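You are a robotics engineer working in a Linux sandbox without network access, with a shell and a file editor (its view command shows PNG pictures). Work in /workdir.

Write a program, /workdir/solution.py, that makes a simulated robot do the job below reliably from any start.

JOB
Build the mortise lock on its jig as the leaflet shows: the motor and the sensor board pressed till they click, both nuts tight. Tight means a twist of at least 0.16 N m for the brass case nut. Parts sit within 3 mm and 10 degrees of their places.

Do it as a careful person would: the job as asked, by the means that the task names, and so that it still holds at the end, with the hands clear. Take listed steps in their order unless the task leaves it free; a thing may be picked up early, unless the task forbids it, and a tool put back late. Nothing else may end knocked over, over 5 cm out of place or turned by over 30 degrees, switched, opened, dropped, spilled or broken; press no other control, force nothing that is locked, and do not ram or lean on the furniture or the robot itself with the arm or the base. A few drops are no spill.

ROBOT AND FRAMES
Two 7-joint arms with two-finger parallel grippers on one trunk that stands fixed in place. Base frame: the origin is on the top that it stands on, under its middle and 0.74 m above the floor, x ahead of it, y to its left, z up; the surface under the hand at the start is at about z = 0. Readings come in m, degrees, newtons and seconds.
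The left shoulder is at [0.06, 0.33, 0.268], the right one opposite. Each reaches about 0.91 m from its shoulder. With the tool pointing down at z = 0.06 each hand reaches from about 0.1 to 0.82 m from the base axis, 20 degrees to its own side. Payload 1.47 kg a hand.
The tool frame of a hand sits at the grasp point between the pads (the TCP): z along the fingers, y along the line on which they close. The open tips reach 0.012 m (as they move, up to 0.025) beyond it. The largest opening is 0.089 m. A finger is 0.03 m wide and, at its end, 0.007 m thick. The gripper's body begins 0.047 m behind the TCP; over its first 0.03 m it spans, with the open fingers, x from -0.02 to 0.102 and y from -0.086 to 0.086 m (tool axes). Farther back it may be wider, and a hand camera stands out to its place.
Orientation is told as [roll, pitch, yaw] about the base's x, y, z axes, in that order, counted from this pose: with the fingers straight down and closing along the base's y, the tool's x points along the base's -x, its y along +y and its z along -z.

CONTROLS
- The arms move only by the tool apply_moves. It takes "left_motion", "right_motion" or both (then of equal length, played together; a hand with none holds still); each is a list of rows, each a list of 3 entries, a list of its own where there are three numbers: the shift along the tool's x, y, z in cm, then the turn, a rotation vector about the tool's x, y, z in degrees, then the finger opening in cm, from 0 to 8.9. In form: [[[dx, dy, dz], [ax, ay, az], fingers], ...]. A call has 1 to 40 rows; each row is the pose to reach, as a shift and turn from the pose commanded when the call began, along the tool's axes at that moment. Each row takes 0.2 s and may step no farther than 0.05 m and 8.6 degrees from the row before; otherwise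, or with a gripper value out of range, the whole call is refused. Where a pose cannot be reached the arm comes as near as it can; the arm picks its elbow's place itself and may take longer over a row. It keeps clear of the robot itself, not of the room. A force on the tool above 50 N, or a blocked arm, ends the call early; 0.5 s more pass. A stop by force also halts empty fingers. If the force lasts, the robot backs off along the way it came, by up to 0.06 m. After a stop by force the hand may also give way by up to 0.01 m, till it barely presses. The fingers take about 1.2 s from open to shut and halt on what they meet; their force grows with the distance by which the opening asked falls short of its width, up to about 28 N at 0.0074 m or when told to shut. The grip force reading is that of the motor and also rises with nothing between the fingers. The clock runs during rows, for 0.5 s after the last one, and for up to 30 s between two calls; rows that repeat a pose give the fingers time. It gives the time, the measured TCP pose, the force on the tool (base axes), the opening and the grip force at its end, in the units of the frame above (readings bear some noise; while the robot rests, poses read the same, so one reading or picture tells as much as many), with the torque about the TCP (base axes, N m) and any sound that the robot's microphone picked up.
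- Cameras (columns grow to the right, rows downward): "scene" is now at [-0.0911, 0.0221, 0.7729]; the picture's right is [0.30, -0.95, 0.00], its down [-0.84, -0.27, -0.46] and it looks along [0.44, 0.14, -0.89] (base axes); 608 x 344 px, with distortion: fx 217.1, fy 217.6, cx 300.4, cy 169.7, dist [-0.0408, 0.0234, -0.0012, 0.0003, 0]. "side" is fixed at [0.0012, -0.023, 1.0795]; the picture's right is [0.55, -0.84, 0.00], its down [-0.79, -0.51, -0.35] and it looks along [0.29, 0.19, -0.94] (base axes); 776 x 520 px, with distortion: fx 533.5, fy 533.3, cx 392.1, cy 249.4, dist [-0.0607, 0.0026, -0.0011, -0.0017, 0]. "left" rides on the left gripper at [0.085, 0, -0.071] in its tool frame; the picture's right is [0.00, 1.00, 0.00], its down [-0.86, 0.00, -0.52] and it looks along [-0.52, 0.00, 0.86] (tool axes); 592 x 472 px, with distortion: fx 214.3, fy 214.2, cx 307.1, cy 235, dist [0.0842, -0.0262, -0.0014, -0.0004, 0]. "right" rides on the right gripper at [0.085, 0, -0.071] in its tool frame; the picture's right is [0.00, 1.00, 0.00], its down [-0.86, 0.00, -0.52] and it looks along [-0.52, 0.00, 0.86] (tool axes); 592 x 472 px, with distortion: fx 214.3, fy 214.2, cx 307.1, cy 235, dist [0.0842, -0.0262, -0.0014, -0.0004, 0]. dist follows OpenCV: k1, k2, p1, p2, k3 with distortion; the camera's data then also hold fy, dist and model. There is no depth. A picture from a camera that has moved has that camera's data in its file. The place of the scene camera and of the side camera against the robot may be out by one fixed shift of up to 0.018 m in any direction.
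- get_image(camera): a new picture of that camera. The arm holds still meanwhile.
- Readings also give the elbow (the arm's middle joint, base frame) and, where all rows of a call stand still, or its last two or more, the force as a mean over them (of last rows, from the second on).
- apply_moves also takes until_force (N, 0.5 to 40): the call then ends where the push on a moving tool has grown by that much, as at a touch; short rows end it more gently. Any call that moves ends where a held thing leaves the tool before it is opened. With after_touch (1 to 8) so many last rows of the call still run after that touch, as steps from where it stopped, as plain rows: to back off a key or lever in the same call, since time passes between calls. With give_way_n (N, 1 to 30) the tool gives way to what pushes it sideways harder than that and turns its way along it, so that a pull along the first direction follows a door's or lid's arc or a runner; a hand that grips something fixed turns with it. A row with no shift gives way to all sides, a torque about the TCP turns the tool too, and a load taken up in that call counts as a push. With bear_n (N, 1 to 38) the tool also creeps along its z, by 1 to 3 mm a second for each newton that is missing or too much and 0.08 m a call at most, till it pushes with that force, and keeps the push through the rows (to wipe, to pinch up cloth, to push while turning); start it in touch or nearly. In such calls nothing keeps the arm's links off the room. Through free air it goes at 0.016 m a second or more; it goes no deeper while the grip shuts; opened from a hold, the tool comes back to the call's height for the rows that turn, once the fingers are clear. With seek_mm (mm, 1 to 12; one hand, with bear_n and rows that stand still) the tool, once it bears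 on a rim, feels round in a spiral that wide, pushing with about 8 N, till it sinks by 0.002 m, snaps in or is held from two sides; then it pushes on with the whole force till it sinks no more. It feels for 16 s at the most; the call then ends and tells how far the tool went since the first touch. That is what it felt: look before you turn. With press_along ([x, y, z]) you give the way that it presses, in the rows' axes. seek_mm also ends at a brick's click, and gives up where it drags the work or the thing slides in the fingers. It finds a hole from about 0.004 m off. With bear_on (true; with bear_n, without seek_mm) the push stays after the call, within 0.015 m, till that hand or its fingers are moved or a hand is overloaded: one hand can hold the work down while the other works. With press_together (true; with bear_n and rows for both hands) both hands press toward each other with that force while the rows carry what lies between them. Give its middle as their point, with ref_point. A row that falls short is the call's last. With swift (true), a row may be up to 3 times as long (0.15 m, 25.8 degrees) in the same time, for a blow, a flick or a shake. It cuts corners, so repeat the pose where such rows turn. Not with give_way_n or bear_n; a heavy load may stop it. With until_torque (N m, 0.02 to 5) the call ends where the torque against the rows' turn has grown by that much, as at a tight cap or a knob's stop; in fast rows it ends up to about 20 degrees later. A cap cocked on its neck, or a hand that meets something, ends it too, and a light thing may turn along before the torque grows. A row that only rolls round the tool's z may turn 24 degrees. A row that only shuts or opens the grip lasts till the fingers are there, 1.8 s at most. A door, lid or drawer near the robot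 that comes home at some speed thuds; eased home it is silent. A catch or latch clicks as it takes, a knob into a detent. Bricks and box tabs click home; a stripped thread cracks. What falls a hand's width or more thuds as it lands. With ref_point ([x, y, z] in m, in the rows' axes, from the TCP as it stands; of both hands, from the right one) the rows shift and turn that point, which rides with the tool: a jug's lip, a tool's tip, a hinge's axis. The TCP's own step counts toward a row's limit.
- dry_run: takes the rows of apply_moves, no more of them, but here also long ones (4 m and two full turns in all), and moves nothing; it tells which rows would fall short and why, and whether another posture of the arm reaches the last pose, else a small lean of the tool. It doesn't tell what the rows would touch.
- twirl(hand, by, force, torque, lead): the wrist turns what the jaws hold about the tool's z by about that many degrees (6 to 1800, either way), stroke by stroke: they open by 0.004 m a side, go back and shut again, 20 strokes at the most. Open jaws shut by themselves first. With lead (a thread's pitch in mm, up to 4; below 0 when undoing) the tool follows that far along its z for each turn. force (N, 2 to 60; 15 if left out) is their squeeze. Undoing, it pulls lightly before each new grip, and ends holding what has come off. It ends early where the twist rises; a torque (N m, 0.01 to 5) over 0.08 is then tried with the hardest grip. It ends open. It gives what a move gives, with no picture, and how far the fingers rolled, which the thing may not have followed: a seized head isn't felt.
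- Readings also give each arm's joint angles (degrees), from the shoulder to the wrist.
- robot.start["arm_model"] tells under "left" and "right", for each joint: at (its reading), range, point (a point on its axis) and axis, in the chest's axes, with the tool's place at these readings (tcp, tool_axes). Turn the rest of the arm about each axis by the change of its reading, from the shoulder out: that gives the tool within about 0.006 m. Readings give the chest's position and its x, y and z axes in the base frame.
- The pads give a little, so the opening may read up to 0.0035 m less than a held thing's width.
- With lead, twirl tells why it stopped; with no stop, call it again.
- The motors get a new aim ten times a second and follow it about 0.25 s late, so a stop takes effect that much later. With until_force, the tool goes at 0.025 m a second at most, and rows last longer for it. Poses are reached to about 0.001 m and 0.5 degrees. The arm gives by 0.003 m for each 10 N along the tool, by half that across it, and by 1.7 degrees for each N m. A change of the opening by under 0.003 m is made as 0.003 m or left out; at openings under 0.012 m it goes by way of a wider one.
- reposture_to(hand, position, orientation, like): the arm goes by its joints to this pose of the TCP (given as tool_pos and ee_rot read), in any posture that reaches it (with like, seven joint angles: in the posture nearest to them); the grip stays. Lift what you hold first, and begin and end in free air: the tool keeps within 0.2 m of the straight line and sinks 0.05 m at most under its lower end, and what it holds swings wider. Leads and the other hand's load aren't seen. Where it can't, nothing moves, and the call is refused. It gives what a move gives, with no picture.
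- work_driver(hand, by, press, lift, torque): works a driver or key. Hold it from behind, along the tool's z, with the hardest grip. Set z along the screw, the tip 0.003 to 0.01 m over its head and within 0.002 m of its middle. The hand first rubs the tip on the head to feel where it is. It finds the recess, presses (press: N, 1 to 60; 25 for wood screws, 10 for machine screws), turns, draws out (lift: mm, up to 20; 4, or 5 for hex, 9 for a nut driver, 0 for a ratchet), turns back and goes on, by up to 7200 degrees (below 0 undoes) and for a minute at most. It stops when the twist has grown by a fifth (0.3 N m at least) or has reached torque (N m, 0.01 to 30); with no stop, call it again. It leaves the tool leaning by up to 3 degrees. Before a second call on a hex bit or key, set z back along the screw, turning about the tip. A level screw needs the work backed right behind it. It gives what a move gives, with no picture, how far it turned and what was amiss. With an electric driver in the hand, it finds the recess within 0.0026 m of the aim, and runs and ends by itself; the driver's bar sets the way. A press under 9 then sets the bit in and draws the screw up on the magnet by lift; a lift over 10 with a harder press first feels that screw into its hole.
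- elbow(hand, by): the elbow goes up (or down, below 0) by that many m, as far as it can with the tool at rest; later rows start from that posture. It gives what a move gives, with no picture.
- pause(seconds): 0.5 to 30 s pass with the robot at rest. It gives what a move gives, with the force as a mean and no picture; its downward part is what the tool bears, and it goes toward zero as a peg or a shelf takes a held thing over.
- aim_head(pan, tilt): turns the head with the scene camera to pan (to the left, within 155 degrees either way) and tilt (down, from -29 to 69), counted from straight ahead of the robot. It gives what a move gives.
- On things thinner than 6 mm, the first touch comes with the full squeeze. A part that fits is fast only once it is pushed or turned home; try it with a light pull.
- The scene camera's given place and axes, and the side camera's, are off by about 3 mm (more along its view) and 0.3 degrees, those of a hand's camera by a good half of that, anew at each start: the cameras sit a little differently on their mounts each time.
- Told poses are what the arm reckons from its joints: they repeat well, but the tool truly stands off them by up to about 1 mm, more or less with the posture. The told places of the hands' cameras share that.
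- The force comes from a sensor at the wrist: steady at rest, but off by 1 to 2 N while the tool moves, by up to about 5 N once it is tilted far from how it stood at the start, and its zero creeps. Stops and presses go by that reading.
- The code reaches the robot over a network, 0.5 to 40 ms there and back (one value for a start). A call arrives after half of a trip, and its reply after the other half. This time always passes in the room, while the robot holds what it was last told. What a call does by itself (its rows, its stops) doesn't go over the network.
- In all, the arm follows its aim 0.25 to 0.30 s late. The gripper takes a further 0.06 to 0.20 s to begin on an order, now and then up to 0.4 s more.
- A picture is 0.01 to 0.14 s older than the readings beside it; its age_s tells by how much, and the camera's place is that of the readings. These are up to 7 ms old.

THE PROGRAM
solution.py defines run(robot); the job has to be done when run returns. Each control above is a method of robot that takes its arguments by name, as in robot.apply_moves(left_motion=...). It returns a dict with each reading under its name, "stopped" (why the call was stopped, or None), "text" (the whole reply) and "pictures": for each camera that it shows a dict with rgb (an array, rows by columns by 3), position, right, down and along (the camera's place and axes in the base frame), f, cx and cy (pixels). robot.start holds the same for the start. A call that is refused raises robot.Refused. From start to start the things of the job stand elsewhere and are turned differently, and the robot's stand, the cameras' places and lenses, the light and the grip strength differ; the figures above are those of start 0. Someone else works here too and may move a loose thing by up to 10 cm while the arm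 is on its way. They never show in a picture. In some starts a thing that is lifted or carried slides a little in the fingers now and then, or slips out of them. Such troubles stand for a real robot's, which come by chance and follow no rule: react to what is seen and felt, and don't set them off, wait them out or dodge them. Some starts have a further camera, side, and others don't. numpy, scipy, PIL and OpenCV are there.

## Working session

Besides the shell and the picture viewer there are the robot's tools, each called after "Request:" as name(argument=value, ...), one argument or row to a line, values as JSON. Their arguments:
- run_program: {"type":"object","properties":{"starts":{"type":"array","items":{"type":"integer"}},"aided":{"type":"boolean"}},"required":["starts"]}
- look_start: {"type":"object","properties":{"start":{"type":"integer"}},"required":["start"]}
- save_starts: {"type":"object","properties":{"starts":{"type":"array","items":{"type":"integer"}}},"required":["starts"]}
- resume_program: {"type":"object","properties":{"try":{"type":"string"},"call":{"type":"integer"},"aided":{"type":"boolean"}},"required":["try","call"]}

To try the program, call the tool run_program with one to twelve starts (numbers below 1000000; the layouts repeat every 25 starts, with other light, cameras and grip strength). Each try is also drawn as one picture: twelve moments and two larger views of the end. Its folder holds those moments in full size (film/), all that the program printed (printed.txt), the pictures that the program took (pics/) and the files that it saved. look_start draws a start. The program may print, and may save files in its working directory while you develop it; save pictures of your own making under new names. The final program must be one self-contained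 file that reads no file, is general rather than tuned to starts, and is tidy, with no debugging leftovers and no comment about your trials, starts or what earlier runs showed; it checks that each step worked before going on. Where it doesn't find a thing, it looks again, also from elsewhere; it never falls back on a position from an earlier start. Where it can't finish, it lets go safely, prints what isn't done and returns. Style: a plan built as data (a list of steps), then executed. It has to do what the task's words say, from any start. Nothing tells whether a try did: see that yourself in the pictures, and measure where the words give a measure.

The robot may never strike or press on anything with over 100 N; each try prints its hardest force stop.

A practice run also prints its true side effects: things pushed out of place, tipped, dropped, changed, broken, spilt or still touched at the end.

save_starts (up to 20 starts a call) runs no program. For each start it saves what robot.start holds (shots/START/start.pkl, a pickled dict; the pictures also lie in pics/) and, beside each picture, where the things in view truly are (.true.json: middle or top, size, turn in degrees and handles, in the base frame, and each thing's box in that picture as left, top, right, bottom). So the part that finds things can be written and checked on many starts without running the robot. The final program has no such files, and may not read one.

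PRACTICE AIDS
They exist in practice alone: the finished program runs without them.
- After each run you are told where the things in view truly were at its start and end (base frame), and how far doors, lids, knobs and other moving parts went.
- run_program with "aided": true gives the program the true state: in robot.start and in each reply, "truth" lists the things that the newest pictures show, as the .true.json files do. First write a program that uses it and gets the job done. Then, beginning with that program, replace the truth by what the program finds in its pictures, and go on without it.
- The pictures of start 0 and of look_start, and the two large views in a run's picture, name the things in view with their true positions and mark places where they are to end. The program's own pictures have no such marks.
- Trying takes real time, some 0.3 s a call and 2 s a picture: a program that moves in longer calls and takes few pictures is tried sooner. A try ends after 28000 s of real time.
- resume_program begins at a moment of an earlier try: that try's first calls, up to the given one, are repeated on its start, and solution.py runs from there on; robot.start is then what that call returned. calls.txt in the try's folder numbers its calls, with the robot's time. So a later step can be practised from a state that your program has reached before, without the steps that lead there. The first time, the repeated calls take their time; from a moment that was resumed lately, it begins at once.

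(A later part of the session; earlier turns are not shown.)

```bash
cd /workdir && cat src/e_arm.py src/f_plan.py
```

```text
# ---------------------------------------------------------------- the hands and their moves

DOWN = np.diag([-1.0, 1.0, -1.0, 1.0])
WIDEST = 88.0
COLUMNS = {'right': np.array([60.0, -330.0]), 'left': np.array([60.0, 330.0])}


def hand_pose(x, y, z, yaw, lean=(0.0, 0.0)):
    """A tool pose with the fingers down; at yaw 0 they close along y and the camera is toward -x."""
    return twist([x, y, z, *lean, 0.0]) @ pose(yaw=yaw) @ DOWN


def split(tool):
    """The position, yaw and lean that make up a tool pose."""
    up = -tool[:3, 2]
    axis = np.array([-up[1], up[0]])
    lean = axis / max(norm(axis), 1e-9) * np.degrees(np.arctan2(norm(axis), up[2]))
    return tool[:3, 3].copy(), yaw_of(twist([0, 0, 0, *-lean, 0]) @ tool @ DOWN), lean


def raised(tool, rise):
    """The tool drawn back along its fingers until it stands that much higher."""
    return tool @ pose(z=rise / tool[2, 2])


def aloft(tool, height):
    """The tool drawn back a little and then lifted, until it stands at least that high."""
    back = raised(tool, np.clip(height - tool[2, 3], 0, -80 * tool[2, 2]))
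    return pose(z=max(height - back[2, 3], 0)) @ back


def tip_reach(opening):
    """How far the fingertips reach beyond the TCP."""
    return np.sqrt(55.0 ** 2 - (opening / 2 - 9) ** 2) - 30


def skin(x0, x1, y0, y1, z0, z1, steps, margin):
    """Points on the faces of a box, each with the margin that it needs."""
    axes = [np.linspace(a, b, int(np.ceil((b - a) / s)) + 1) for a, b, s in zip((x0, y0, z0), (x1, y1, z1), steps)]
    grid = np.stack(np.meshgrid(*axes, indexing='ij'), -1)
    outer = np.ones(grid.shape[:3], bool)
    outer[1:-1, 1:-1, 1:-1] = False
    return level(grid[outer], margin)


@functools.cache
def skin_of(shape):
    """Points on the faces of the box around a shape."""
    return skin(*np.c_[shape.low, shape.high].ravel(), (6, 6, 30), 0)[:, :3]


# Boxes in the tool's axes; a finger's are counted from the inner edge of its tip.
FINGER = (((-15.2, 15.2, 0, 7, -40, 0), (2.6, 3.5, 10), 0), ((-8, 8, 7, 14.1, -40, -7), (2.7, 2.4, 11), 0),
          ((-12, 12, 0, 24, -55, -35), (6, 6, 20), 1), ((-12, 12, 10, 42, -75, -47), (6, 6, 14), 2))
PALM = (((-21, 21, -52, 52, -77, -47), (7, 7, 30), 3), ((-38, 38, -52, 52, -150, -77), (19, 18, 37), 3),
        ((66, 104, -22, 22, -110, -52), (7, 7, 29), 3), ((-48, 48, -48, 48, -300, -150), (24, 24, 50), 5))
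FINGER_SKIN, PALM_SKIN = (np.concatenate([skin(*b, s, m) for b, s, m in boxes]) for boxes in (FINGER, PALM))
FINGER_PIECES = [block(*b) for b, _, _ in FINGER]
# Points on the hand, and how far the robot keeps each from the columns' axes.
GUARDS = np.array([[0, 30, -30, 121], [0, -30, -30, 121], [0, 30, -60, 128], [0, -30, -60, 128],
                   [0, 0, -250, 177], [85, 0, -90, 98]], float)


def finger_poses(opening):
    return [pose(yaw=side) @ pose(0, opening / 2, tip_reach(opening)) for side in (0, 180)]


def hand_skin(opening):
    fingers = [level(apply(T, FINGER_SKIN[:, :3]), FINGER_SKIN[:, 3]) for T in finger_poses(opening)]
    return np.concatenate(fingers + [PALM_SKIN])


class Setback(Exception):
    """Something didn't go as planned; the step can be tried anew."""


class Arm:
    """One arm with its gripper and camera."""

    def __init__(self, robot, side):
        self.robot, self.side, self.base = robot, side, COLUMNS[side]
        self.mount = np.eye(4)          # the camera's measured pose against its told one
        self.calibrated = False
        self.held = self.hold = None    # the part in the fingers and its pose in the tool's frame
        self.width = 0.0                # the part's width between the pads
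        self.heard = ''
        self.read(robot.start)
        self.aim, self.gap = self.tool, WIDEST

    def read(self, reply):
        turn = np.eye(4)
        turn[:3, :3] = Rotation.from_euler('xyz', reply[f'{self.side}_ee_rot'], degrees=True).as_matrix()
        self.tool = pose(*1000 * np.array(reply[f'{self.side}_tool_pos'])) @ turn @ DOWN
        self.opening = 1000 * reply[f'{self.side}_opening']
        self.force = np.array(reply[f'{self.side}_ft_force'])
        self.roll = reply[f'{self.side}_joint angles'][6] * np.sign(self.base[1])
        self.reply = reply
        self.heard += reply.get('heard') or ''
        return reply

    def polar(self, point):
        """A point's distance and bearing from the arm's column."""
        offset = point[:2] - self.base
        return norm(offset), np.degrees(np.arctan2(offset[1], offset[0]))

    def wrist(self, tool):
        """A pose's yaw against its bearing; the wrist can't turn through 0."""
        return (split(tool)[1] - self.polar(tool[:3, 3])[1]) % 360

    def strain(self, tool):
        """A cost for how hard a pose is to reach."""
        distance, wrist = self.polar(tool[:3, 3])[0], self.wrist(tool)
        end, guards = min(wrist, 360 - wrist), apply(tool, GUARDS[:, :3])[:, :2]
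        spare = (cdist(list(COLUMNS.values()), guards) - GUARDS[:, 3]).min()
        if distance > 800 or end < 8 or spare < -6:
            return np.inf
        return (distance / 400 + max(45 - end, 0) / 15 + max(260 - distance, 0) * max(100 - end, 0) / 2000
                + max(12 - spare, 0) / 5)

    @property
    def span(self):
        return self.width if self.held else self.gap

    def at(self, distance, bearing):
        return self.base + distance * np.array([np.cos(np.radians(bearing)), np.sin(np.radians(bearing))])

    def route(self, start, goal, step=40.0, turn=8.0):
        """Poses from start to goal: round the column if the way is long, and within the wrist's range."""
        (p, yaw0, lean0), (q, yaw1, lean1) = split(start), split(goal)
        (r0, a0), (r1, a1) = self.polar(p), self.polar(q)
        about = 180 + (self.roll if start is self.aim else 0)
        yaw0, yaw1 = a0 + about + wrap(yaw0 - a0 - about), a1 + (yaw1 - a1) % 360
        curved = norm(q - p) > 120
        length = norm([r1 - r0, max(r0, r1) * np.radians(a1 - a0), q[2] - p[2]]) if curved else norm(q - p)
        count = int(np.ceil(max(length / step, np.hypot(yaw1 - yaw0, norm(lean1 - lean0)) / turn, 1)))
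        poses = []
        for t in np.arange(1, count + 1) / count:
            point = p + (q - p) * t
            if curved:
                point[:2] = self.at(r0 + (r1 - r0) * t, a0 + (a1 - a0) * t)
            poses.append(hand_pose(*point, yaw0 + (yaw1 - yaw0) * t, lean0 + (lean1 - lean0) * t))
        return poses

    def course(self, stops, step=40.0, turn=8.0):
        return [T for a, b in zip([self.aim] + stops, stops) for T in self.route(a, b, step, turn)]

    def rows(self, poses):
        moves = [untwist(inv(self.aim) @ T) for T in poses]
        for before, move in zip(moves, moves[1:]):
            if norm(move[3:] - before[3:]) > 180:
                move[3:] *= 1 - 360 / norm(move[3:])
        return {f'{self.side}_motion': [[(m[:3] / 10).tolist(), m[3:].tolist(), self.gap / 10] for m in moves]}

    def reaches(self, stops):
        poses = self.course(stops, 100, 30)
        answer = self.robot.dry_run(**self.rows(poses[::-1][::len(poses) // 41 + 1][::-1]))['text']
        trace('dry', self.side, answer)
        return 'short' not in answer

    def play(self, poses, **guard):
        """Runs through the poses and tells whether a guard ended the move."""
        for first in range(0, len(poses), 40):
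            batch = poses[first:first + 40]
            stopped = self.read(self.robot.apply_moves(**self.rows(batch), **guard))['stopped']
            miss = untwist(inv(batch[-1]) @ self.tool)
            off = norm(miss[:3]) > 5 or norm(miss[3:]) > 3
            if guard and stopped:
                self.aim = min(self.course(batch, 0.25), key=lambda T: norm((T - self.tool)[:3, 3]))
            else:
                self.aim = self.tool if stopped or off else batch[-1] @ twist(0.3 * miss)
            trace('play', self, len(batch), guard, stopped, miss)
            if self.held and self.opening < self.width - 4:
                raise Setback(f'the {self.held.name} left the fingers')
            if guard and stopped:
                return True
            if stopped or (off and not guard):
                raise Setback(f'the {self.side} arm did not get through: {stopped}')
        return False

    def go(self, *stops, step=40.0):
        poses = self.course(list(stops), step)
        self.play(poses + poses[-1:])

    def feel(self, *stops, step=1.5, force=4.0):
        """Creeps along the stops and tells whether something was touched on the way."""
        return self.play(self.course(list(stops), step), until_force=force)

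    def push(self, goal):
        """Aims at a pose beyond what the hand touches, so that the arm's spring presses on it."""
        poses = self.course([goal], 1.5)
        stopped = self.read(self.robot.apply_moves(**self.rows(poses + poses[-1:])))['stopped']
        self.aim = self.tool if stopped else goal
        trace('play', self, len(poses), 'push', stopped, untwist(inv(goal) @ self.tool))

    def set_gap(self, gap):
        gap = min(gap, WIDEST)
        if gap != self.gap:
            self.gap = gap
            self.read(self.robot.apply_moves(**self.rows([self.aim])))

    def lift_elbow(self):
        self.read(self.robot.elbow(hand=self.side, by=0.3))

    def picture(self):
        view = View(self.robot.get_image(camera=self.side)['pictures'][self.side])
        view.arm, view.tool, view.pose = self, self.tool, view.told @ self.mount
        view.free[int(view.centre[1] + 0.73 * view.focal[1]):] = 0
        for finger in finger_poses(self.width if self.held else self.opening):
            cover_up(view, view.free, FINGER_PIECES, self.tool @ finger, 1 if self.calibrated else 5)
        trace('picture', view)
        return view


# ---------------------------------------------------------------- the plan

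@dataclass
class Grip:
    """A family of ways to hold a part, in the part's frame; the first of each list is the best."""
    width: float
    tips: tuple                 # heights of the fingertips
    shifts: tuple = (0,)        # places along the fingers' width
    turns: tuple = (90,)        # 90 closes along the part's x, 0 along its y
    centre: tuple = (0, 0)
    squares: bool = True        # whether the pads turn the part square to themselves

    def tools(self):
        """Each tool pose with a cost for its rank."""
        ranked = itertools.product(enumerate(self.tips), enumerate(self.shifts), enumerate(self.turns), (0, 180))
        for (i, tips), (j, shift), (k, turn), flip in ranked:
            place = pose(*self.centre, 0, turn) @ pose(shift, 0, tips + tip_reach(self.width), flip)
            yield 0.5 * i + 0.15 * j + 0.15 * k, place @ DOWN


@functools.cache
def pinches(shape):
    """Grips of any turn and lean whose pads meet a shape on opposite spots: cost, tool pose and width."""
    found = []
    for turn, lean in itertools.product(range(0, 360, 15), (0, 15, -15, 30, -30, 45, 60)):
        options = []
        for tips, shift in itertools.product((1.5, 0.35 * shape.high[2], 0.72 * shape.high[2]), range(-36, 37, 4)):
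            # The frame of the fingertips, with their lowest corner at the given height.
            frame = pose(*shape.centre[:2], tips, turn) @ twist([shift, 0, 0, 0, lean, 0]) @ pose(-15.2 * np.sign(lean))
            points = apply(inv(frame), shape.surface)
            depth = np.minimum(points[:, 2], 15.2 - np.abs(points[:, 0]))
            if depth.max() < 2:
                continue
            sides = points[depth > -1, 1].min(), points[depth > -1, 1].max()
            spots = [(depth >= 2) & (np.abs(points[:, 1] - side) < 0.5) for side in sides]
            width = sides[1] - sides[0]
            if not (spots[0].any() and spots[1].any() and 4 < width < WIDEST - 12 and tips >= 1.5):
                continue
            if cdist(*(points[spot][:, ::2] for spot in spots)).min() < 1.5 + 0.1 * width:
                bite = min(depth[spot].max() for spot in spots)
                lever = norm(np.mean([shape.surface[spot].mean(0) for spot in spots], 0)[:2] - shape.centre[:2])
                cost = abs(lean) / 25 + 0.3 * max(6 - bite, 0) + lever / 15 + width / 40 + 0.5 * (turn % 90 > 0)
                options.append((cost, frame @ pose(0, np.mean(sides), tip_reach(width)) @ DOWN, width))
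        found += sorted(options, key=lambda option: option[0])[:12:2]
    return found


@dataclass
class Step:
    """One part and its seat in the jig's frame."""
    part: str
    seat: tuple
    grip: Grip
    drop: float = 0.0           # how far over its seat it is let go, where the fingers can't follow
    shy: float = None           # down to this height it keeps a little off the faceplate
    finish: str = 'set'         # set, press, screw or plug


ROUND = (0, 3, -3, 6, -6)
HUB = Grip(13.8, (11,), ROUND, squares=False)
SLEEVE = Grip(12.9, (10, 13), ROUND, squares=False)
NUT = Grip(23.6, (12.5,), squares=False)

PLAN = [
    Step('spring', (-70, -28.3, 0), Grip(10.8, (2.2,), (4, 6)), drop=3.6),
    Step('latch bolt', (-70, 17.2, 0), Grip(24, (6,), (14, 12)), shy=15),
    Step('dead bolt', (4, 4.05, 0), Grip(33.8, (6,), (27.5, 25)), shy=21),
    Step('follower', (*RING, 0), Grip(24.4, (7, 12.5), (3, 0, 6), (0, 15, -15), squares=False)),
    Step('brass tumbler', (4, -5, 4), Grip(21.6, (-1.2,), (-14.5, -12)), drop=1.6),
    Step('blue tumbler', (4, -5, 8), Grip(21.6, (-1.2,), (-14.5,)), drop=1.6),
    Step('copper tumbler', (4, -5, 12), Grip(25.9, (-1.2,), (-14,), centre=(-2.15, 0)), drop=1.6),
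    Step('sensor board', (46, 40.5, 0), Grip(25.2, (7.8,), (-7.9,), centre=(0.3, 0)), shy=14, finish='press'),
    Step('motor', (79, -7.8, 0), Grip(20, (6.5,), (-12, -14, -10)), finish='press'),
    Step('black gear', (*SMALL_PIN, 0), HUB),
    Step('white gear', (*LARGE_PIN, 0), HUB),
    Step('sleeve', (*POSTS[0], 0), SLEEVE),
    Step('sleeve', (*POSTS[1], 0), SLEEVE),
    Step('cover', (0, 0, 4.3), Grip(25.5, (20.3,), (0, 3, -3), centre=(4, -1)), shy=20),
    Step('nut', (*POSTS[0], 22.8), NUT, finish='screw'),
    Step('nut', (*POSTS[1], 22.8), NUT, finish='screw'),
    Step('bar', (*RING, 0), Grip(8, (48,)), finish='plug'),
]


def inventory():
    """All that is searched for, the most distinct things first."""
    on_tray = ('white', 'mat')
    return ([Thing('jig', levels=(-5,), foot=FLOOR), Thing('tray', 180, (6,)), Thing('cover'),
             Thing('large carton', 180, (4, 102), ground=(), tall=True),
             Thing('small carton', 180, (4, 81), ground=(), tall=True),
             Thing('leaflet', 360, (4,), tall=True)]
            + [Thing(f'{metal} tumbler', 360, (2,), 16, on_tray) for metal in ('brass', 'blue', 'copper')]
            + [Thing('bar', 90, (42,), 8, on_tray, roll=180), Thing('dead bolt', 360, (6,)),
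               Thing('latch bolt', 360, (6,)), Thing('motor'), Thing('white gear', 0), Thing('nut', 0, roll=180),
               Thing('nut', 0, roll=180), Thing('follower', 360, (14,)), Thing('black gear', 0), Thing('sensor board'),
               Thing('spring', 180, (6,), roll=7.5), Thing('sleeve', 0, roll=180), Thing('sleeve', 0, roll=180)])


# Where each hand looks over the table from: distance and bearing from its column, and yaw against the bearing.
STATIONS = {
    'right': ((330, 65, 180), (440, 55, 270), (440, 27, 270), (440, 2, 270), (400, 0, 180), (240, 10, 180),
              (250, 48, 180)),
    'left': ((250, 70, 180), (430, 55, 180), (440, 33, 90), (490, 14, 30), (410, -38, 90), (440, -15, 180),
             (440, 11, 180), (240, 35, 180), (230, -5, 180), (240, -45, 180)),
}
LOOKOUT = 220.0
PARKED = {'left': hand_pose(200, 620, 300, -115), 'right': hand_pose(330, -400, 250, 165)}
```

```bash
cd /workdir && cat src/g_bench.py
```

```text
# ---------------------------------------------------------------- what is where, and how to get there

class Bench:
    """Both arms and all that is known about the table."""

    def __init__(self, robot):
        self.robot = robot
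        self.arms = [Arm(robot, side) for side in ('right', 'left')]
        self.fixed = [Thing('column', pose=pose(*arm.base), tall=True) for arm in self.arms]
        self.fixed.append(Thing('pole', pose=pose(), tall=True))
        self.things = inventory()
        self.jig, self.tray = self.things[:2]
        self.fitted = {}                # the parts in the lock, with their poses in the jig's frame
        self.bare = None                # points of bare mat, each with the free radius around it
        self.working = None

    def known(self, *apart):
        return [t for t in self.fixed + self.things if t.pose is not None and t not in apart]

    def room(self, arm, tools, opening, apart=(), laden=True):
        """The least gap between the things and the hand with its load, over some tool poses."""
        skin = hand_skin(opening)
        if arm.held and laden:
            load = skin_of(arm.held.shape)
            skin = np.r_[skin, level(apply(arm.hold, load), 0)]
        points = np.concatenate([apply(T, skin[:, :3]) for T in tools])
        margins = np.tile(skin[:, 3], len(tools))
        low = points[:, 2] < 130
        gaps = [(points[:, 2] - margins).min() + 2]
        for thing in self.known(arm.held, *apart):
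            near = slice(None) if thing.tall else low
            gaps.append((thing.clearance(points[near]) - margins[near]).min(initial=99) - 3 * thing.tall)
        return min(gaps)

    def lifted(self, arm, tool, opening, rise, gap=6.0):
        """The tool drawn back by at least the rise, until it is in free air."""
        for more in np.arange(0, 300, 8):
            if self.room(arm, [raised(tool, rise + more)], opening) > gap:
                break
        return raised(tool, rise + more)

    def paths(self, arm, start, goal):
        """Free ways from one free pose to another: the lowest first, then those by way of open air."""
        enough = min(8.0, self.room(arm, [start, goal], arm.span) - 1)
        bearing = (arm.polar(start[:3, 3])[1] + arm.polar(goal[:3, 3])[1]) / 2
        for detour, height in itertools.product((False, True), (0, 90, 110, 140, 180, 230, 300)):
            via = [hand_pose(*arm.at(330, bearing), max(height, 180), bearing + 180)] * detour
            first, last = ([aloft(T, height)] * int(height > T[2, 3] + 1) for T in (start, goal))
            stops = first + via + last + [goal]
            poses = [T for a, b in zip([start] + stops, stops) for T in arm.route(a, b, 16, 10)]
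            if self.room(arm, poses, arm.span) > enough:
                yield stops

    def travel(self, arm, goal):
        self.take_turn(arm)
        before = arm.wrist(arm.aim)
        stops = next((stops for stops in self.paths(arm, arm.aim, goal) if arm.reaches(stops)), None)
        if stops is None:
            raise Setback(f'there is no free way for the {arm.side} hand')
        arm.go(*stops)
        if abs(arm.wrist(goal) - before) > 40:
            arm.lift_elbow()

    def take_turn(self, arm):
        """Parks the other arm, so that only one is over the table."""
        if self.working not in (None, arm):
            self.travel(self.working, PARKED[self.working.side])
        self.working = arm

    def look(self, arm, *tools):
        views = []
        for tool in tools:
            self.travel(arm, tool)
            views.append(arm.picture())
            for thing in self.known():
                if thing.tall:
                    cover_up(views[-1], views[-1].free, thing.shape.solids, thing.pose, 2)
        return views

    def sweep(self, arm):
        """Pictures from all of an arm's stations."""
        return self.look(arm, *[hand_pose(*arm.at(distance, bearing), LOOKOUT, bearing + yaw)
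                                for distance, bearing, yaw in STATIONS[arm.side]])

    def spot(self, thing, search):
        """Takes a thing's pose from a search; tells whether it was found."""
        hints = [] if thing.pose is None else [thing.pose]
        if thing.name == 'bar' and self.tray.pose is not None:
            hints += [self.tray.pose @ pose(yaw=turn) @ pose(*SOCKET) for turn in (0, 180)]
        fit = search.find(thing, self.known(thing), hints)
        trace('found', thing, fit)
        if fit:
            thing.pose = fit.pose
        return bool(fit)

    def survey(self):
        """Looks over the whole table, calibrates both cameras on the jig and finds everything."""
        for arm in self.arms[::-1]:
            arm.go(pose(z=20) @ arm.aim)
        self.arms[1].go(PARKED['left'])
        views = [view for arm in self.arms for view in self.sweep(arm)]
        search = Search(views)
        for thing in self.things:
            if thing.large:
                self.spot(thing, search)
        if self.jig.pose is None:
            raise Setback('the jig is not to be seen')
        for arm in self.arms[::-1]:
            self.calibrate(arm)
        for view in views:
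            view.pose = view.told @ view.arm.mount
        search = Search(views)
        for thing in self.things:
            if thing is not self.jig and self.spot(thing, search) and thing.name == 'bar':
                self.fixed.append(Thing('socket', pose=pose(z=-thing.foot) @ thing.pose))
        self.bare = Chart(views, 0).bare_spots()

    def calibrate(self, arm):
        """Finds how the camera sits on the hand from pictures of the jig at three yaws."""
        middle = self.jig.pose[:2, 3]
        bearing = arm.polar(middle)[1]
        tools = [hand_pose(*middle, 102, bearing + yaw) for yaw in (90, 180, 270)]
        views = self.look(arm, *[self.lifted(arm, T, arm.span, 0) for T in tools])
        cameras, fit = [inv(v.told) @ self.jig.pose for v in views], None
        for reach in (10, 6, 3):
            fit = fit_edges(self.jig.shape, views, lambda x: [twist(x[6:]) @ C @ twist(x[:6]) for C in cameras],
                            [3, 3, 0.01, 0.05, 0.05, 1, 2, 2, 2, 0.25, 0.25, 0.25], reach, start=fit and fit.x)
        arm.mount, arm.calibrated = inv(twist(fit.x[6:])), True
        self.jig.pose = self.jig.pose @ twist(fit.x[:6])
        trace('calibrated', arm, fit, self.jig.pose)

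    def see(self, part, views):
        """Measures a loose part in close pictures; tells whether it is about where it was thought to be."""
        before = part.pose
        if self.spot(part, Search(views)):
            turn = yaw_of(inv(before) @ part.pose)
            turn -= wrap(turn, part.period) if part.period else 0
            guesses = [part.pose @ pose(yaw=flip - turn) for flip in (0, 180)[:1 + ('tumbler' in part.name)]]
            prior = [2, 2, 0.7, 0.2, 0.2, 4 if part.period else 0]
            fit = max((fit_pose(part.shape, views, guess, prior, 5) for guess in guesses), key=lambda f: f.match)
            colour = colour_match(views, part.shape, fit.pose)
            trace('see', part, views, fit, colour)
            if fit.match > 0.3 and colour > 0.35:
                part.pose = fit.pose
                return norm(untwist(inv(before) @ fit.pose)[[0, 1, 5]] * [1, 1, 0.3]) < 4
        part.pose = before
        part.lose()
        return False

    def hunt(self, part):
        """Searches for a lost part, first from over its last place and then all over the table."""
        arm, views = self.working, []
        if part.last is not None:
            distance, bearing = arm.polar(part.last)
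            tools = [hand_pose(*arm.at(np.clip(distance, 240, 480), bearing), LOOKOUT, bearing + yaw) for yaw in (130, 230)]
            views = self.look(arm, *[self.lifted(arm, T, arm.span, 0) for T in tools])
            if self.spot(part, Search(views)):
                return
        views += [view for arm in sorted(self.arms, key=lambda a: a is not self.working) for view in self.sweep(arm)]
        if not self.spot(part, Search(views)):
            raise Setback(f'the {part.name} is not to be seen')

    def see_jig(self, views):
        """Measures the jig in close pictures, with what is fitted or held as cover."""
        pieces = [Piece(apply(T, p.points), edges='none') for part, T in self.fitted.items() for p in part.shape.solids]
        masks = [view.free.copy() for view in views]
        for view, mask in zip(views, masks):
            if view.arm.held:
                cover_up(view, mask, view.arm.held.shape.solids, view.tool @ view.arm.hold, 3)
        shape = Shape(self.jig.shape.pieces + pieces)
        fit = fit_pose(shape, views, pose(*self.jig.pose[:2, 3], FLOOR, yaw_of(self.jig.pose)),
                       [2, 2, 1, 0.15, 0.15, 0.5], 6, masks)
        trace('jig', shape, views, fit)
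        if fit.match < 0.3:
            raise Setback('the jig does not look as it should')
        self.jig.pose = fit.pose
        for part, T in self.fitted.items():
            part.pose = fit.pose @ T
```

```bash
cd /workdir && cat src/h_job.py; cat exp/devtrace.py; cat tr.sh rv.py
```

```text
# ---------------------------------------------------------------- carrying out the steps

@dataclass
class Way:
    """How a part is to be taken."""
    cost: float
    arm: Arm
    tool: np.ndarray            # the tool in the part's frame as it lies
    width: float
    opening: float
    squares: bool = False
    turn: float = 0.0           # the part's turn from how it lies to how it is seated, where it is symmetric


def tightness(gap):
    return np.inf if gap < 0.2 else 2.0 / min(gap, 5.0) - 0.4


class Job(Bench):
    def straddle(self, part, tool, width):
        """The cost of bringing the open fingers down around a part, and the opening for it."""
        tools = [tool] if tool[2, 2] < -0.99 else [tool @ pose(z=-back) for back in (0, 25, 60)]
        return min((tightness(self.room(self.arms[0], tools, width + spare, [part]) - 0.5) + cost, width + spare)
                   for spare, cost in ((10, 0), (5, 0.6)))

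    def ways(self, step, part):
        """The ways in which the hand fits both around the part and into the lock, the best first."""
        grip, ways = step.grip, []
        seat = self.jig.pose @ pose(*step.seat) @ pose(z=step.drop)
        for rank, tool in grip.tools():
            rank += 0.3 * (apply(inv(tool), part.shape.centre)[0] < -3)
            takes, sets = [], []
            for turn in np.arange(0, 360, part.period or 15):
                there, here = (T @ pose(yaw=turn) @ tool for T in (seat, part.pose))
                sets.append((there, tightness(self.room(self.arms[0], [there], grip.width + 4, [part])), turn))
                takes.append((here, *self.straddle(part, here, grip.width), turn))
            for arm in self.arms:
                best = [sorted((cost + arm.strain(T), *rest) for T, cost, *rest in options)[:2] for options in (takes, sets)]
                for (cost, opening, turn), (more, seat_turn) in itertools.product(*best):
                    ways.append(Way(rank + cost + more, arm, pose(yaw=turn) @ tool, grip.width, opening,
                                    grip.squares, seat_turn - turn))
        return sorted((way for way in ways if way.cost < np.inf), key=lambda way: way.cost)

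    def rough_ways(self, part):
        """Ways to take a part that only serve to move it, the best first."""
        options = [(cost + arm.strain(part.pose @ tool), arm, tool, width)
                   for cost, tool, width in pinches(part.shape) for arm in self.arms]
        ways = []
        for cost, arm, tool, width in sorted((o for o in options if o[0] < np.inf), key=lambda o: o[0]):
            more, opening = self.straddle(part, upright(part.pose) @ tool, width)
            if more < np.inf:
                ways.append(Way(cost + more, arm, tool, width, opening))
            if len(ways) == 60:
                break
        return sorted(ways, key=lambda way: way.cost)

    def choose(self, part, ways, seat=None):
        """The first of the ways that the arm can follow, or None."""
        for way in ways[:30]:
            self.take_turn(way.arm)
            here = upright(part.pose) @ way.tool
            stops = [aloft(here, 110), raised(here, 30), here, pose(z=30) @ here]
            if seat is not None:
                there = self.jig.pose @ pose(*seat, way.turn) @ way.tool
                stops += [raised(there, 60), there]
            if way.arm.reaches(stops):
                trace('way', way, here, stops[-1])
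                return way
        return None

    def two_looks(self, arm, tool, rise):
        """Pictures from straight over a pose and from just before it; the hand ends over the pose."""
        near = self.lifted(arm, tool, arm.span, rise)
        options = (self.lifted(arm, near @ pose(x, y), arm.span, 0) for x, y in ((-65, 0), (-20, 50), (-20, -50)))
        far = next((T for T in options if arm.strain(T) < np.inf and arm.reaches([near, T, near])), raised(near, 50))
        return self.look(arm, far, near)

    def take(self, part, way):
        """Looks at a part closely and grips it; tells whether it was where the way was planned for."""
        arm = way.arm
        arm.set_gap(way.opening)
        if not self.see(part, self.two_looks(arm, part.pose @ way.tool, 30)):
            return False
        goal = upright(part.pose) @ way.tool
        over = raised(goal, arm.aim[2, 3] - goal[2, 3])
        if arm.feel(over, raised(goal, 6), step=4) or arm.feel(goal):
            if arm.tool[2, 3] > goal[2, 3] + 1.5:
                raise Setback(f'the fingers met something over the {part.name}')
            arm.go(raised(arm.aim, 1.5))
        arm.set_gap(0)
        trace('gripped', arm, way.width)
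        if not max(way.width - 4, 2) < arm.opening < way.width + 2:
            raise Setback(f'the {part.name} is not rightly between the fingers')
        # The pads centre the part, and square it if it has flat sides.
        slip = untwist(inv(goal) @ arm.tool)
        hold = inv(way.tool @ pose(slip[0], 0, slip[2], 0 if way.squares else slip[5]))
        arm.held, arm.hold, arm.width = part, hold, max(way.width, arm.opening)
        self.see_held(arm, arm.picture(), [0.3, 0.3, 0.1, 0.1, 0.1, 1.5 if part.period else 0])
        rest = arm.aim
        arm.go(pose(z=8) @ rest, step=4)
        arm.go(self.lifted(arm, pose(z=30) @ rest, arm.span, 0, 10), step=15)
        return True

    def spots(self, arm):
        """Places of bare mat with room around them, the nearest to the held part first."""
        part, here = arm.held, (arm.aim @ arm.hold)[:2, 3]
        radius = norm(part.shape.points[:, :2], axis=1).max()
        distances = cdist(self.bare[:, :2], [arm.base, *COLUMNS.values()])
        spots = self.bare[(self.bare[:, 2] > radius + 14) & (distances[:, 0] < 560) & (distances.min(1) > 240), :2]
        spots = spots[spots[:, 0] > arm.base[0] + 50]
        rings = np.concatenate([disc(0, 0, r) for r in np.linspace(0, 1, 5)])
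        for thing in self.known(part):
            points = (spots[:, None] + rings * (radius + (80 if thing.tall else 16))).reshape(-1, 2)
            spots = spots[thing.clearance(level(points, 1.0)).reshape(-1, len(rings)).min(1) > 4]
        return sorted(spots, key=lambda xy: norm(xy - here))

    def set_down(self, arm, step=None):
        """Lays the held part on a free spot, turned so that it is easily taken for its step."""
        part, now = arm.held, arm.aim @ arm.hold
        for xy in self.spots(arm)[:40:4]:
            swing, options = arm.polar(xy)[1] - arm.polar(now[:2, 3])[1], []
            for turn in (0, 35, -35, 70, -70):
                part.pose = pose(*xy, 0, yaw_of(now) + swing + turn)
                tool = part.pose @ inv(arm.hold)
                cost = abs(turn) / 70 + arm.strain(tool) + self.straddle(part, tool, arm.width)[0]
                if cost < np.inf and step and part.period:
                    cost += min((way.cost for way in self.ways(step, part)), default=20)
                options.append((cost, turn, tool))
            for cost, _, tool in sorted(options, key=lambda option: option[0]):
                if cost < np.inf and arm.reaches([pose(z=30) @ tool, tool, raised(tool, 30)]):
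                    self.travel(arm, self.lifted(arm, pose(z=30) @ tool, arm.span, 0))
                    arm.feel(pose(z=25) @ tool, pose(z=6) @ tool, step=4) or arm.feel(pose(z=-1) @ tool)
                    trace('note', 'laid', untwist(arm.tool @ arm.hold))
                    if arm.tool[2, 3] < tool[2, 3] + 3:
                        self.let_go(arm)
                        part.pose = pose(*part.pose[:2, 3], 0, yaw_of(part.pose))
                        return
                    arm.go(pose(z=30) @ tool)
                    break
        raise Setback(f'there is no place for the {part.name}')

    def see_held(self, arm, view, prior):
        """Measures the held part's pose; the prior is given in the tool's axes."""
        middle = apply(arm.hold, (arm.held.shape.low + arm.held.shape.high) / 2) * [0, 0, 1]
        pivot, camera = pose(*middle), inv(view.pose) @ view.tool

        def hold(x):
            return pivot @ twist(x) @ inv(pivot) @ arm.hold

        fit = fit_edges(arm.held.shape, [view], lambda x: [camera @ hold(x)], np.maximum(prior, 1e-3), 4)
        fit.pose = view.tool @ hold(fit.x)
        trace('held', arm, view, fit)
        arm.hold = hold(fit.x)
        return fit

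    def put(self, step, part, way):
        """Carries the held part to its seat and lets it go there."""
        arm = way.arm

        x, y, yaw = *step.seat[:2], way.turn

        def tool_for(dx, dy, height):
            seat = self.jig.pose @ pose(x + dx, y + dy, height, yaw)
            return upright(seat) @ inv(arm.hold)

        low, arm.heard = step.seat[2] + step.drop, ''
        views = self.two_looks(arm, tool_for(0, 0, low), POST_TOP + 6 - low)
        self.see_jig(views)
        self.see_held(arm, views[-1], [0.3, 0.1, 0.3, 0.1, 1.0, 0.2 if part.period else 0])
        top = (inv(self.jig.pose) @ arm.aim @ arm.hold)[2, 3]
        for dx, dy in ((0, 0), (0, 0), (0.8, 0), (-0.8, 0), (0, -0.8), (0, 0.8)):
            shy = -1.3 if step.shy else 0
            stops = [tool_for(dx, dy + shy, top)]
            if step.shy:
                stops += [tool_for(dx, dy + shy, step.shy + 2), tool_for(dx, dy, step.shy)]
            for force in (5, 10):
                touched = arm.feel(*stops, tool_for(dx, dy, low - (0 if step.drop else 2)), force=force)
                at, stops = untwist(inv(self.jig.pose) @ arm.tool @ arm.hold), []
                trace('lowered', arm, step, touched, at)
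                if at[2] < low + 1.5 or step.finish in ('screw', 'plug'):
                    break
            if step.finish in ('screw', 'plug') or at[2] < low + (3 if step.finish == 'press' else 1.5):
                break
            top = max(at[2] + 4, (step.shy or 0) + 2)
            arm.go(raised(arm.aim, top - at[2]))
        else:
            raise Setback(f'the {part.name} does not go into its seat')
        if step.finish == 'screw':
            self.screw(arm)
        if step.finish == 'plug':
            self.plug(arm)
        self.let_go(arm)
        part.pose = self.jig.pose @ pose(*step.seat, way.turn)
        if step.finish == 'press':
            self.press(arm, part)

    def let_go(self, arm):
        arm.held.pose, arm.held = arm.tool @ arm.hold, None
        arm.set_gap(arm.width + 4.5)
        arm.go(raised(arm.aim, 6), step=3)
        arm.go(self.lifted(arm, arm.aim, arm.span, 26), step=15)

    def press(self, arm, part):
        """Presses on a part with the shut fingers, harder and harder, until it clicks."""
        over = arm.aim
        arm.set_gap(0)
        top = raised(over, part.pose[2, 3] + part.shape.high[2] + tip_reach(0) - over[2, 3])
        arm.feel(raised(top, 8), step=4) or arm.feel(raised(top, -3))
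        trace('note', 'press touch', arm.tool[2, 3] - top[2, 3], arm.force)
        touch = arm.aim
        while 'snap' not in arm.heard and arm.force[2] < 45 and arm.aim[2, 3] > top[2, 3] - 20:
            arm.push(raised(arm.aim, -np.clip((47 - arm.force[2]) / 3.3, 0.6, 3)))
            if arm.reply['stopped']:
                break
        trace('note', 'pressed', arm.tool[2, 3] - top[2, 3], arm.force, arm.heard)
        arm.go(raised(touch, 3), step=4)
        arm.feel(raised(top, -3))
        trace('note', 'press touch after', arm.tool[2, 3] - top[2, 3], arm.force)
        arm.go(over)

    def screw(self, arm):
        start = arm.aim
        for _ in range(4):
            reply = arm.read(self.robot.twirl(hand=arm.side, by=1800, force=15, torque=0.24, lead=1.0))
            trace('note', 'twirled', untwist(inv(self.jig.pose) @ arm.tool @ arm.hold), reply['stopped'], '##', [l for l in reply['text'].split(chr(10)) if not l.startswith(('left_', 'right_', 'chest', 'head'))], reply[arm.side + '_moment'])
            arm.aim, arm.gap = arm.tool, arm.opening
            if reply['stopped']:
                break
            arm.go(pose(z=arm.tool[2, 3] - start[2, 3]) @ start)
        arm.width = arm.opening - 4.5

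    def plug(self, arm):
        reply = arm.read(self.robot.apply_moves(**arm.rows([arm.aim] * 5), bear_n=10, seek_mm=3))
        trace('note', 'plugged', untwist(inv(self.jig.pose) @ arm.tool @ arm.hold), arm.force, reply['stopped'], '##', [l for l in reply['text'].split(chr(10)) if not l.startswith(('left_', 'right_', 'chest', 'head'))])
        arm.aim = arm.tool

    def check(self, arm, step, part):
        """Tells from pictures whether a part sits in its seat, and notes how."""
        arm.set_gap(max(arm.gap, 50))
        near = arm.aim
        views = self.look(arm, near, self.lifted(arm, near @ pose(x=-65), arm.span, 0))
        fit = fit_pose(part.shape, views, part.pose, [1, 1, 1, 2, 2, 3 if part.period else 0], 5)
        self.fitted[part] = inv(self.jig.pose) @ part.pose
        self.see_jig(views)
        trace('check', step, part, views, fit, untwist(inv(self.jig.pose) @ fit.pose))
        return True

    def recover(self):
        """Empties the working hand and draws it back into free air."""
        arm = self.working
        if arm.held and arm.opening < arm.width - 4:
            arm.held.pose, lost, arm.held = arm.tool @ arm.hold, arm.held, None
            lost.lose()
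        if not arm.held:
            arm.set_gap(max(arm.gap, arm.opening + 5))
        arm.go(self.lifted(arm, arm.aim, arm.span, 30), step=8)
        if arm.held:
            self.set_down(arm)

    def attempt(self, step, part):
        """Brings a part a stage nearer to its seat; tells whether it sits there."""
        if part.pose is None:
            self.hunt(part)
        way = self.choose(part, self.ways(step, part), step.seat)
        if way is None:
            way = self.choose(part, self.rough_ways(part))
            if way is None:
                raise Setback(f'there is no way to take the {part.name}')
            if self.take(part, way):
                self.set_down(way.arm, step)
            return False
        if not self.take(part, way):
            return False
        self.put(step, part, way)
        return self.check(way.arm, step, part)

    def build(self, step):
        part = next(t for t in self.things if t.name == step.part and t not in self.fitted)
        for attempt in range(6):
            trace('step', self, step, attempt)
            try:
                if self.attempt(step, part):
                    return
            except Setback as setback:
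                trace('note', 'SETBACK', setback)
                self.recover()
        raise Setback(f'the {part.name} is not fitted')


def run(robot):
    job = Job(robot)
    job.survey()
    for step in PLAN:
        job.build(step)
    job.travel(job.working, PARKED[job.working.side])


# ---- development only
import time as _time, pickle as _pickle, os as _os
np.set_printoptions(precision=2, suppress=True, linewidth=220)
_log = open('trace.txt', 'w'); _S = dict(calls=0, pics=0, crops=[], step='survey', truth={}, n=0, t=0)
_NAME={'brass latch bolt':'latch bolt','red bolt spring':'spring','bronze follower':'follower','steel dead bolt':'dead bolt','brass tumbler plate':'brass tumbler','blue tumbler plate':'blue tumbler','copper tumbler plate':'copper tumbler','large white gear':'white gear','small black gear':'black gear','yellow spacer sleeve':'sleeve','mortise case cover':'cover','square handle bar':'bar','brass case nut':'nut','worm drive motor':'motor','bolt sensor board':'sensor board'}
class _Robot:
    def __init__(s, r): s._r = r; s.start = r.start; s.Refused = r.Refused
    def __getattr__(s, k):
        f = getattr(s._r, k)
        def call(**kw):
            d = f(**kw); _S['calls'] += 1
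            if 't' in d: _S['t'] = d['t']
            if d.get('truth'): _S['truth'] = d['truth']
            extra = {a: b for a, b in d.items() if a not in s.start and a not in ('truth',) and 'mean force' not in a and 'stopped in row' not in a and 'joints allow' not in a and 'out of reach' not in a}
            if extra and k not in ('get_image', 'dry_run'): _p('   extra', k, str(extra)[:300])
            return d
        return call
def _p(*a): print(f"[{_S['calls']} {_S['t']:.0f}s]", *a, file=_log, flush=True)
def _u(T): u = untwist(T); return np.r_[u[:3], tilt_of(T), yaw_of(T)]
def _h(T): p, y, l = split(T); return np.r_[p, y, norm(l)]
def _crop(view, shape, T, text, size=260, pad=14):
    C = inv(view.pose) @ T; s = Sites(view, shape, C, 2.0, spacing=3.0); uv = view.project(apply(C, shape.points))
    x0, y0 = np.clip(uv.min(0) - pad, 0, [view.width - 8, view.height - 8]).astype(int); x1, y1 = np.clip(uv.max(0) + pad, [x0 + 8, y0 + 8], [view.width, view.height]).astype(int)
    k = size / max(x1 - x0, y1 - y0); im = cv2.resize(view.rgb[y0:y1, x0:x1, ::-1].astype(np.uint8), None, fx=k, fy=k, interpolation=cv2.INTER_CUBIC)
    for p in s.uv:
        q = (p - [x0, y0] + 0.5) * k - 0.5; cv2.circle(im, (int(q[0] * 16), int(q[1] * 16)), 10, (255, 0, 255), -1, cv2.LINE_AA, 4)
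    out = np.zeros((size + 2, size + 2, 3), np.uint8); out[:im.shape[0], :im.shape[1]] = im
    cv2.putText(out, f'{view.index} {text}', (3, 12), 0, 0.4, (0, 255, 255), 1, cv2.LINE_AA); _S['crops'].append(out)
def _flush():
    c = _S['crops']
    if c:
        c += [c[0] * 0] * (-len(c) % 7); cv2.imwrite(f"fit_{_S['n']:02d}_{_S['step'].replace(' ', '_')}.jpg", np.vstack([np.hstack(c[i:i + 7]) for i in range(0, len(c), 7)]), [1, 92])
    _S['crops'] = []; _S['n'] += 1
def _true(name, T):
    best = None
    for t in _S['truth']:
        if _NAME.get(t['name']) == name:
            sh = SHAPES[name]; c = apply(T, (sh.low + sh.high) / 2); e = np.r_[c - 1000 * np.array(t['centre']), wrap(yaw_of(T) - t['yaw']), t['tilt']]
            if best is None or norm(e[:2]) < norm(best[:2]): best = e
    return '' if best is None else f'err {best}'
_views = []
def trace(kind, *a):
    if kind == 'picture':
        v = a[0]; _S['pics'] += 1; v.index = _S['pics']
        _views.append(dict(index=v.index, side=v.arm.side, tool=v.tool, told=v.told, mount=v.arm.mount, span=v.arm.span, opening=v.arm.opening, held=v.arm.held and v.arm.held.name, hold=v.arm.hold, focal=v.focal, centre=v.centre, dist=v.dist, truth=_S['truth'], step=_S['step']))
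        _pickle.dump(_views, open('views.pkl', 'wb'))
    elif kind == 'play':
        arm, n, guard, stopped, miss = a
        if stopped or norm(miss[:3]) > 1.5 or _os.environ.get('ALL') or True: _p('  play', arm.side, n, guard or '', (stopped or '')[:110].replace(": the force on the tool changed by as much as was asked; the commanded pose now lies on the row's line", ' TOUCH')[:90], _h(arm.tool), 'miss', miss[[0, 1, 2, 5]], 'F', arm.force, f'w {arm.opening:.1f}')
    elif kind == 'dry':
        if 'short' in a[1]: _p('  dry', a[1][:200].replace('\n', ' '))
    elif kind == 'candidate': _p('   cand', a[0], np.array(a[1:4]), a[4][[0, 1, 5]])
    elif kind in ('found', 'refound', 'hunted'): _p(kind, a[0].name, a[1] and (round(float(a[1].match), 2), _u(a[1].pose)))
    elif kind == 'calibrated': _p(kind, a[0].side, a[1].x[6:], round(a[1].match, 2), untwist(a[2]))
    elif kind == 'see':
        part, views, fit, colour = a; _p('see', part.name, f'm {fit.match:.2f} c {colour:.2f}', _u(fit.pose), 'd', fit.x, _true(part.name, fit.pose))
        for v in views: _crop(v, part.shape, fit.pose, 'see')
    elif kind == 'held':
        arm, v, fit = a; _p('held', f'm {fit.match:.2f} n {fit.length:.0f}', fit.x, _true(arm.held.name, fit.pose)); _crop(v, arm.held.shape, fit.pose, 'held', pad=30)
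    elif kind == 'jig':
        shape, views, fit = a; _p('jig', f'm {fit.match:.2f}', untwist(fit.pose)); _crop(views[-1], shape, fit.pose, 'jig')
    elif kind == 'way':
        way, here, there = a; _p('way', way.arm.side, f'cost {way.cost:.2f} open {way.opening:.1f}', _h(here), _h(there))
    elif kind == 'gripped': _p('gripped', f'{a[0].opening:.1f} of {a[1]}', a[0].force, a[0].reply[a[0].side + '_grip_force'])
    elif kind == 'lowered': _p('lowered', a[2], a[3] - np.r_[a[1].seat, 0, 0, 0], a[0].force)
    elif kind == 'check':
        step, part, views, fit, u = a; _p('check', part.name, f'm {fit.match:.2f}', u - np.r_[step.seat, 0, 0, 0], _true(part.name, fit.pose))
        for v in views: _crop(v, part.shape, fit.pose, 'check', pad=30)
    elif kind == 'step':
        job, step, attempt = a; _flush(); _S['step'] = step.part; _p('=====', PLAN.index(step), step.part, attempt, f'cpu {_time.process_time():.0f}')
        r = job.robot; job.robot = None
        for arm in job.arms: arm.robot = None
        state = dict(calls=_S['calls'], pics=_S['pics'], index=PLAN.index(step), job={k: v for k, v in job.__dict__.items() if k not in ('things', 'fixed', 'jig', 'tray', 'fitted', 'arms', 'working')}, fixed=[t.__dict__ for t in job.fixed], things=[t.__dict__ for t in job.things], fitted={job.things.index(t): T for t, T in job.fitted.items()}, arms=[{k: v for k, v in arm.__dict__.items() if k != 'held'} for arm in job.arms], working=job.working and job.arms.index(job.working))
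        _pickle.dump(state, open(f"state_{_S['calls']:04d}.pkl", 'wb')); job.robot = r
        for arm in job.arms: arm.robot = r
    else: _p(kind, *[str(x).replace('\n', ' | ') for x in a])
_run = run
if HOOK: exec(open(HOOK).read())
def run(robot):
    robot = _Robot(robot)
    try:
        if RESUME:
            st = _pickle.load(open(RESUME, 'rb')); job = Job(robot); _S['calls'] = st['calls']
            job.__dict__.update({k: v for k, v in st['job'].items() if k != 'robot'})
            job.fixed = [Thing(**d) for d in st['fixed']]
            for t, d in zip(job.things, st['things']): t.__dict__.update(d)
            for arm, d in zip(job.arms, st['arms']): arm.__dict__.update({k: v for k, v in d.items() if k != 'robot'})
            job.fitted = {job.things[i]: T for i, T in st['fitted'].items()}; job.working = None if st['working'] is None else job.arms[st['working']]
            if 'hook' in globals(): hook(job)
            for step in PLAN[st['index']:STOP]: job.build(step)
            job.travel(job.working, PARKED[job.working.side])
        else:
            del PLAN[STOP:]; _run(robot)
    except Exception:
        import traceback; _p(traceback.format_exc()); print(traceback.format_exc()[-600:])
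    _flush(); import resource; _p('end', f'cpu {_time.process_time():.0f} mem {resource.getrusage(0).ru_maxrss >> 10}')
#!/bin/bash
# usage: tr.sh RUN [from-pattern] [lines] [all]
f=$(ls -d /workdir/runs/$1*|head -1)/trace.txt
awk -v p="${2:-=====}" '$0~p{f=1} f' $f | if [ -z "$4" ]; then grep -v " cand \|found\|play" ; else grep -v " cand \|found"; fi | awk '!(/ dry / && prev) {print} {prev=/ dry /}' | sed 's/  */ /g; s/np.float64//g; s/array//g' | cut -c1-${W:-190} | head -${3:-60}
from dev import *
import json,os
class A: pass
def load_views(run):
    d=glob.glob(f'/workdir/runs/{run}*')[0];meta=pickle.load(open(d+'/views.pkl','rb'))
    fs=[f for f in sorted(glob.glob(d+'/pics/*.png'),key=lambda f:int(os.path.basename(f).split('_')[0])) if not os.path.basename(f).startswith('000') and ('left' in f or 'right' in f)]
    V=[None]
    for m,f in zip(meta,fs[len(fs)-len(meta):] if len(fs)>len(meta)+1 else fs):
        j=json.load(open(f[:-4]+'.json'));j['rgb']=cv2.imread(f)[:,:,::-1];v=View(j);v.told=m['told'];v.focal=m['focal'];v.centre=m['centre'];v.dist=m['dist']
        v.m=m;v.file=f;v.index=m['index'];v.tool=m['tool'];v.pose=v.told@m['mount'];v.arm=A();v.arm.held=None;v.arm.side=m['side']
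        v.free[int(v.centre[1]+0.73*v.focal[1]):]=0
        for fg in finger_poses(m['span'] if m['held'] else m['opening']): cover_up(v,v.free,FINGER_PIECES,v.tool@fg,5 if np.allclose(m['mount'],np.eye(4)) else 1)
        V.append(v)
    return V
def bgr(v): return v.rgb[:,:,::-1].astype(np.uint8)
class FakeRobot:
    def __init__(s): s.start=pickle.load(open('/workdir/shots/0/start.pkl','rb'))
def load_job(path):
    st=pickle.load(open(path,'rb'));job=Job(FakeRobot())
    job.__dict__.update({k:v for k,v in st['job'].items() if k!='robot'})
    job.fixed=[Thing(**d) for d in st['fixed']]
    for t,d in zip(job.things,st['things']): t.__dict__.update(d)
    for arm,d in zip(job.arms,st['arms']): arm.__dict__.update({k:v for k,v in d.items() if k!='robot'})
    job.fitted={job.things[i]:T for i,T in st['fitted'].items()};job.working=None if st['working'] is None else job.arms[st['working']]
    return job,PLAN[st['index']]
def gaps(job,tool,opening,apart=()):
    sk=hand_skin(opening);P=apply(tool,sk[:,:3]);out=[]
    for t in job.known(*apart):
        g=t.clearance(P)-sk[:,3]
        if g.min()<6: out.append((t.name,round(float(g.min()),1),sk[g.argmin(),:3].round(0).tolist()))
    return out
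```

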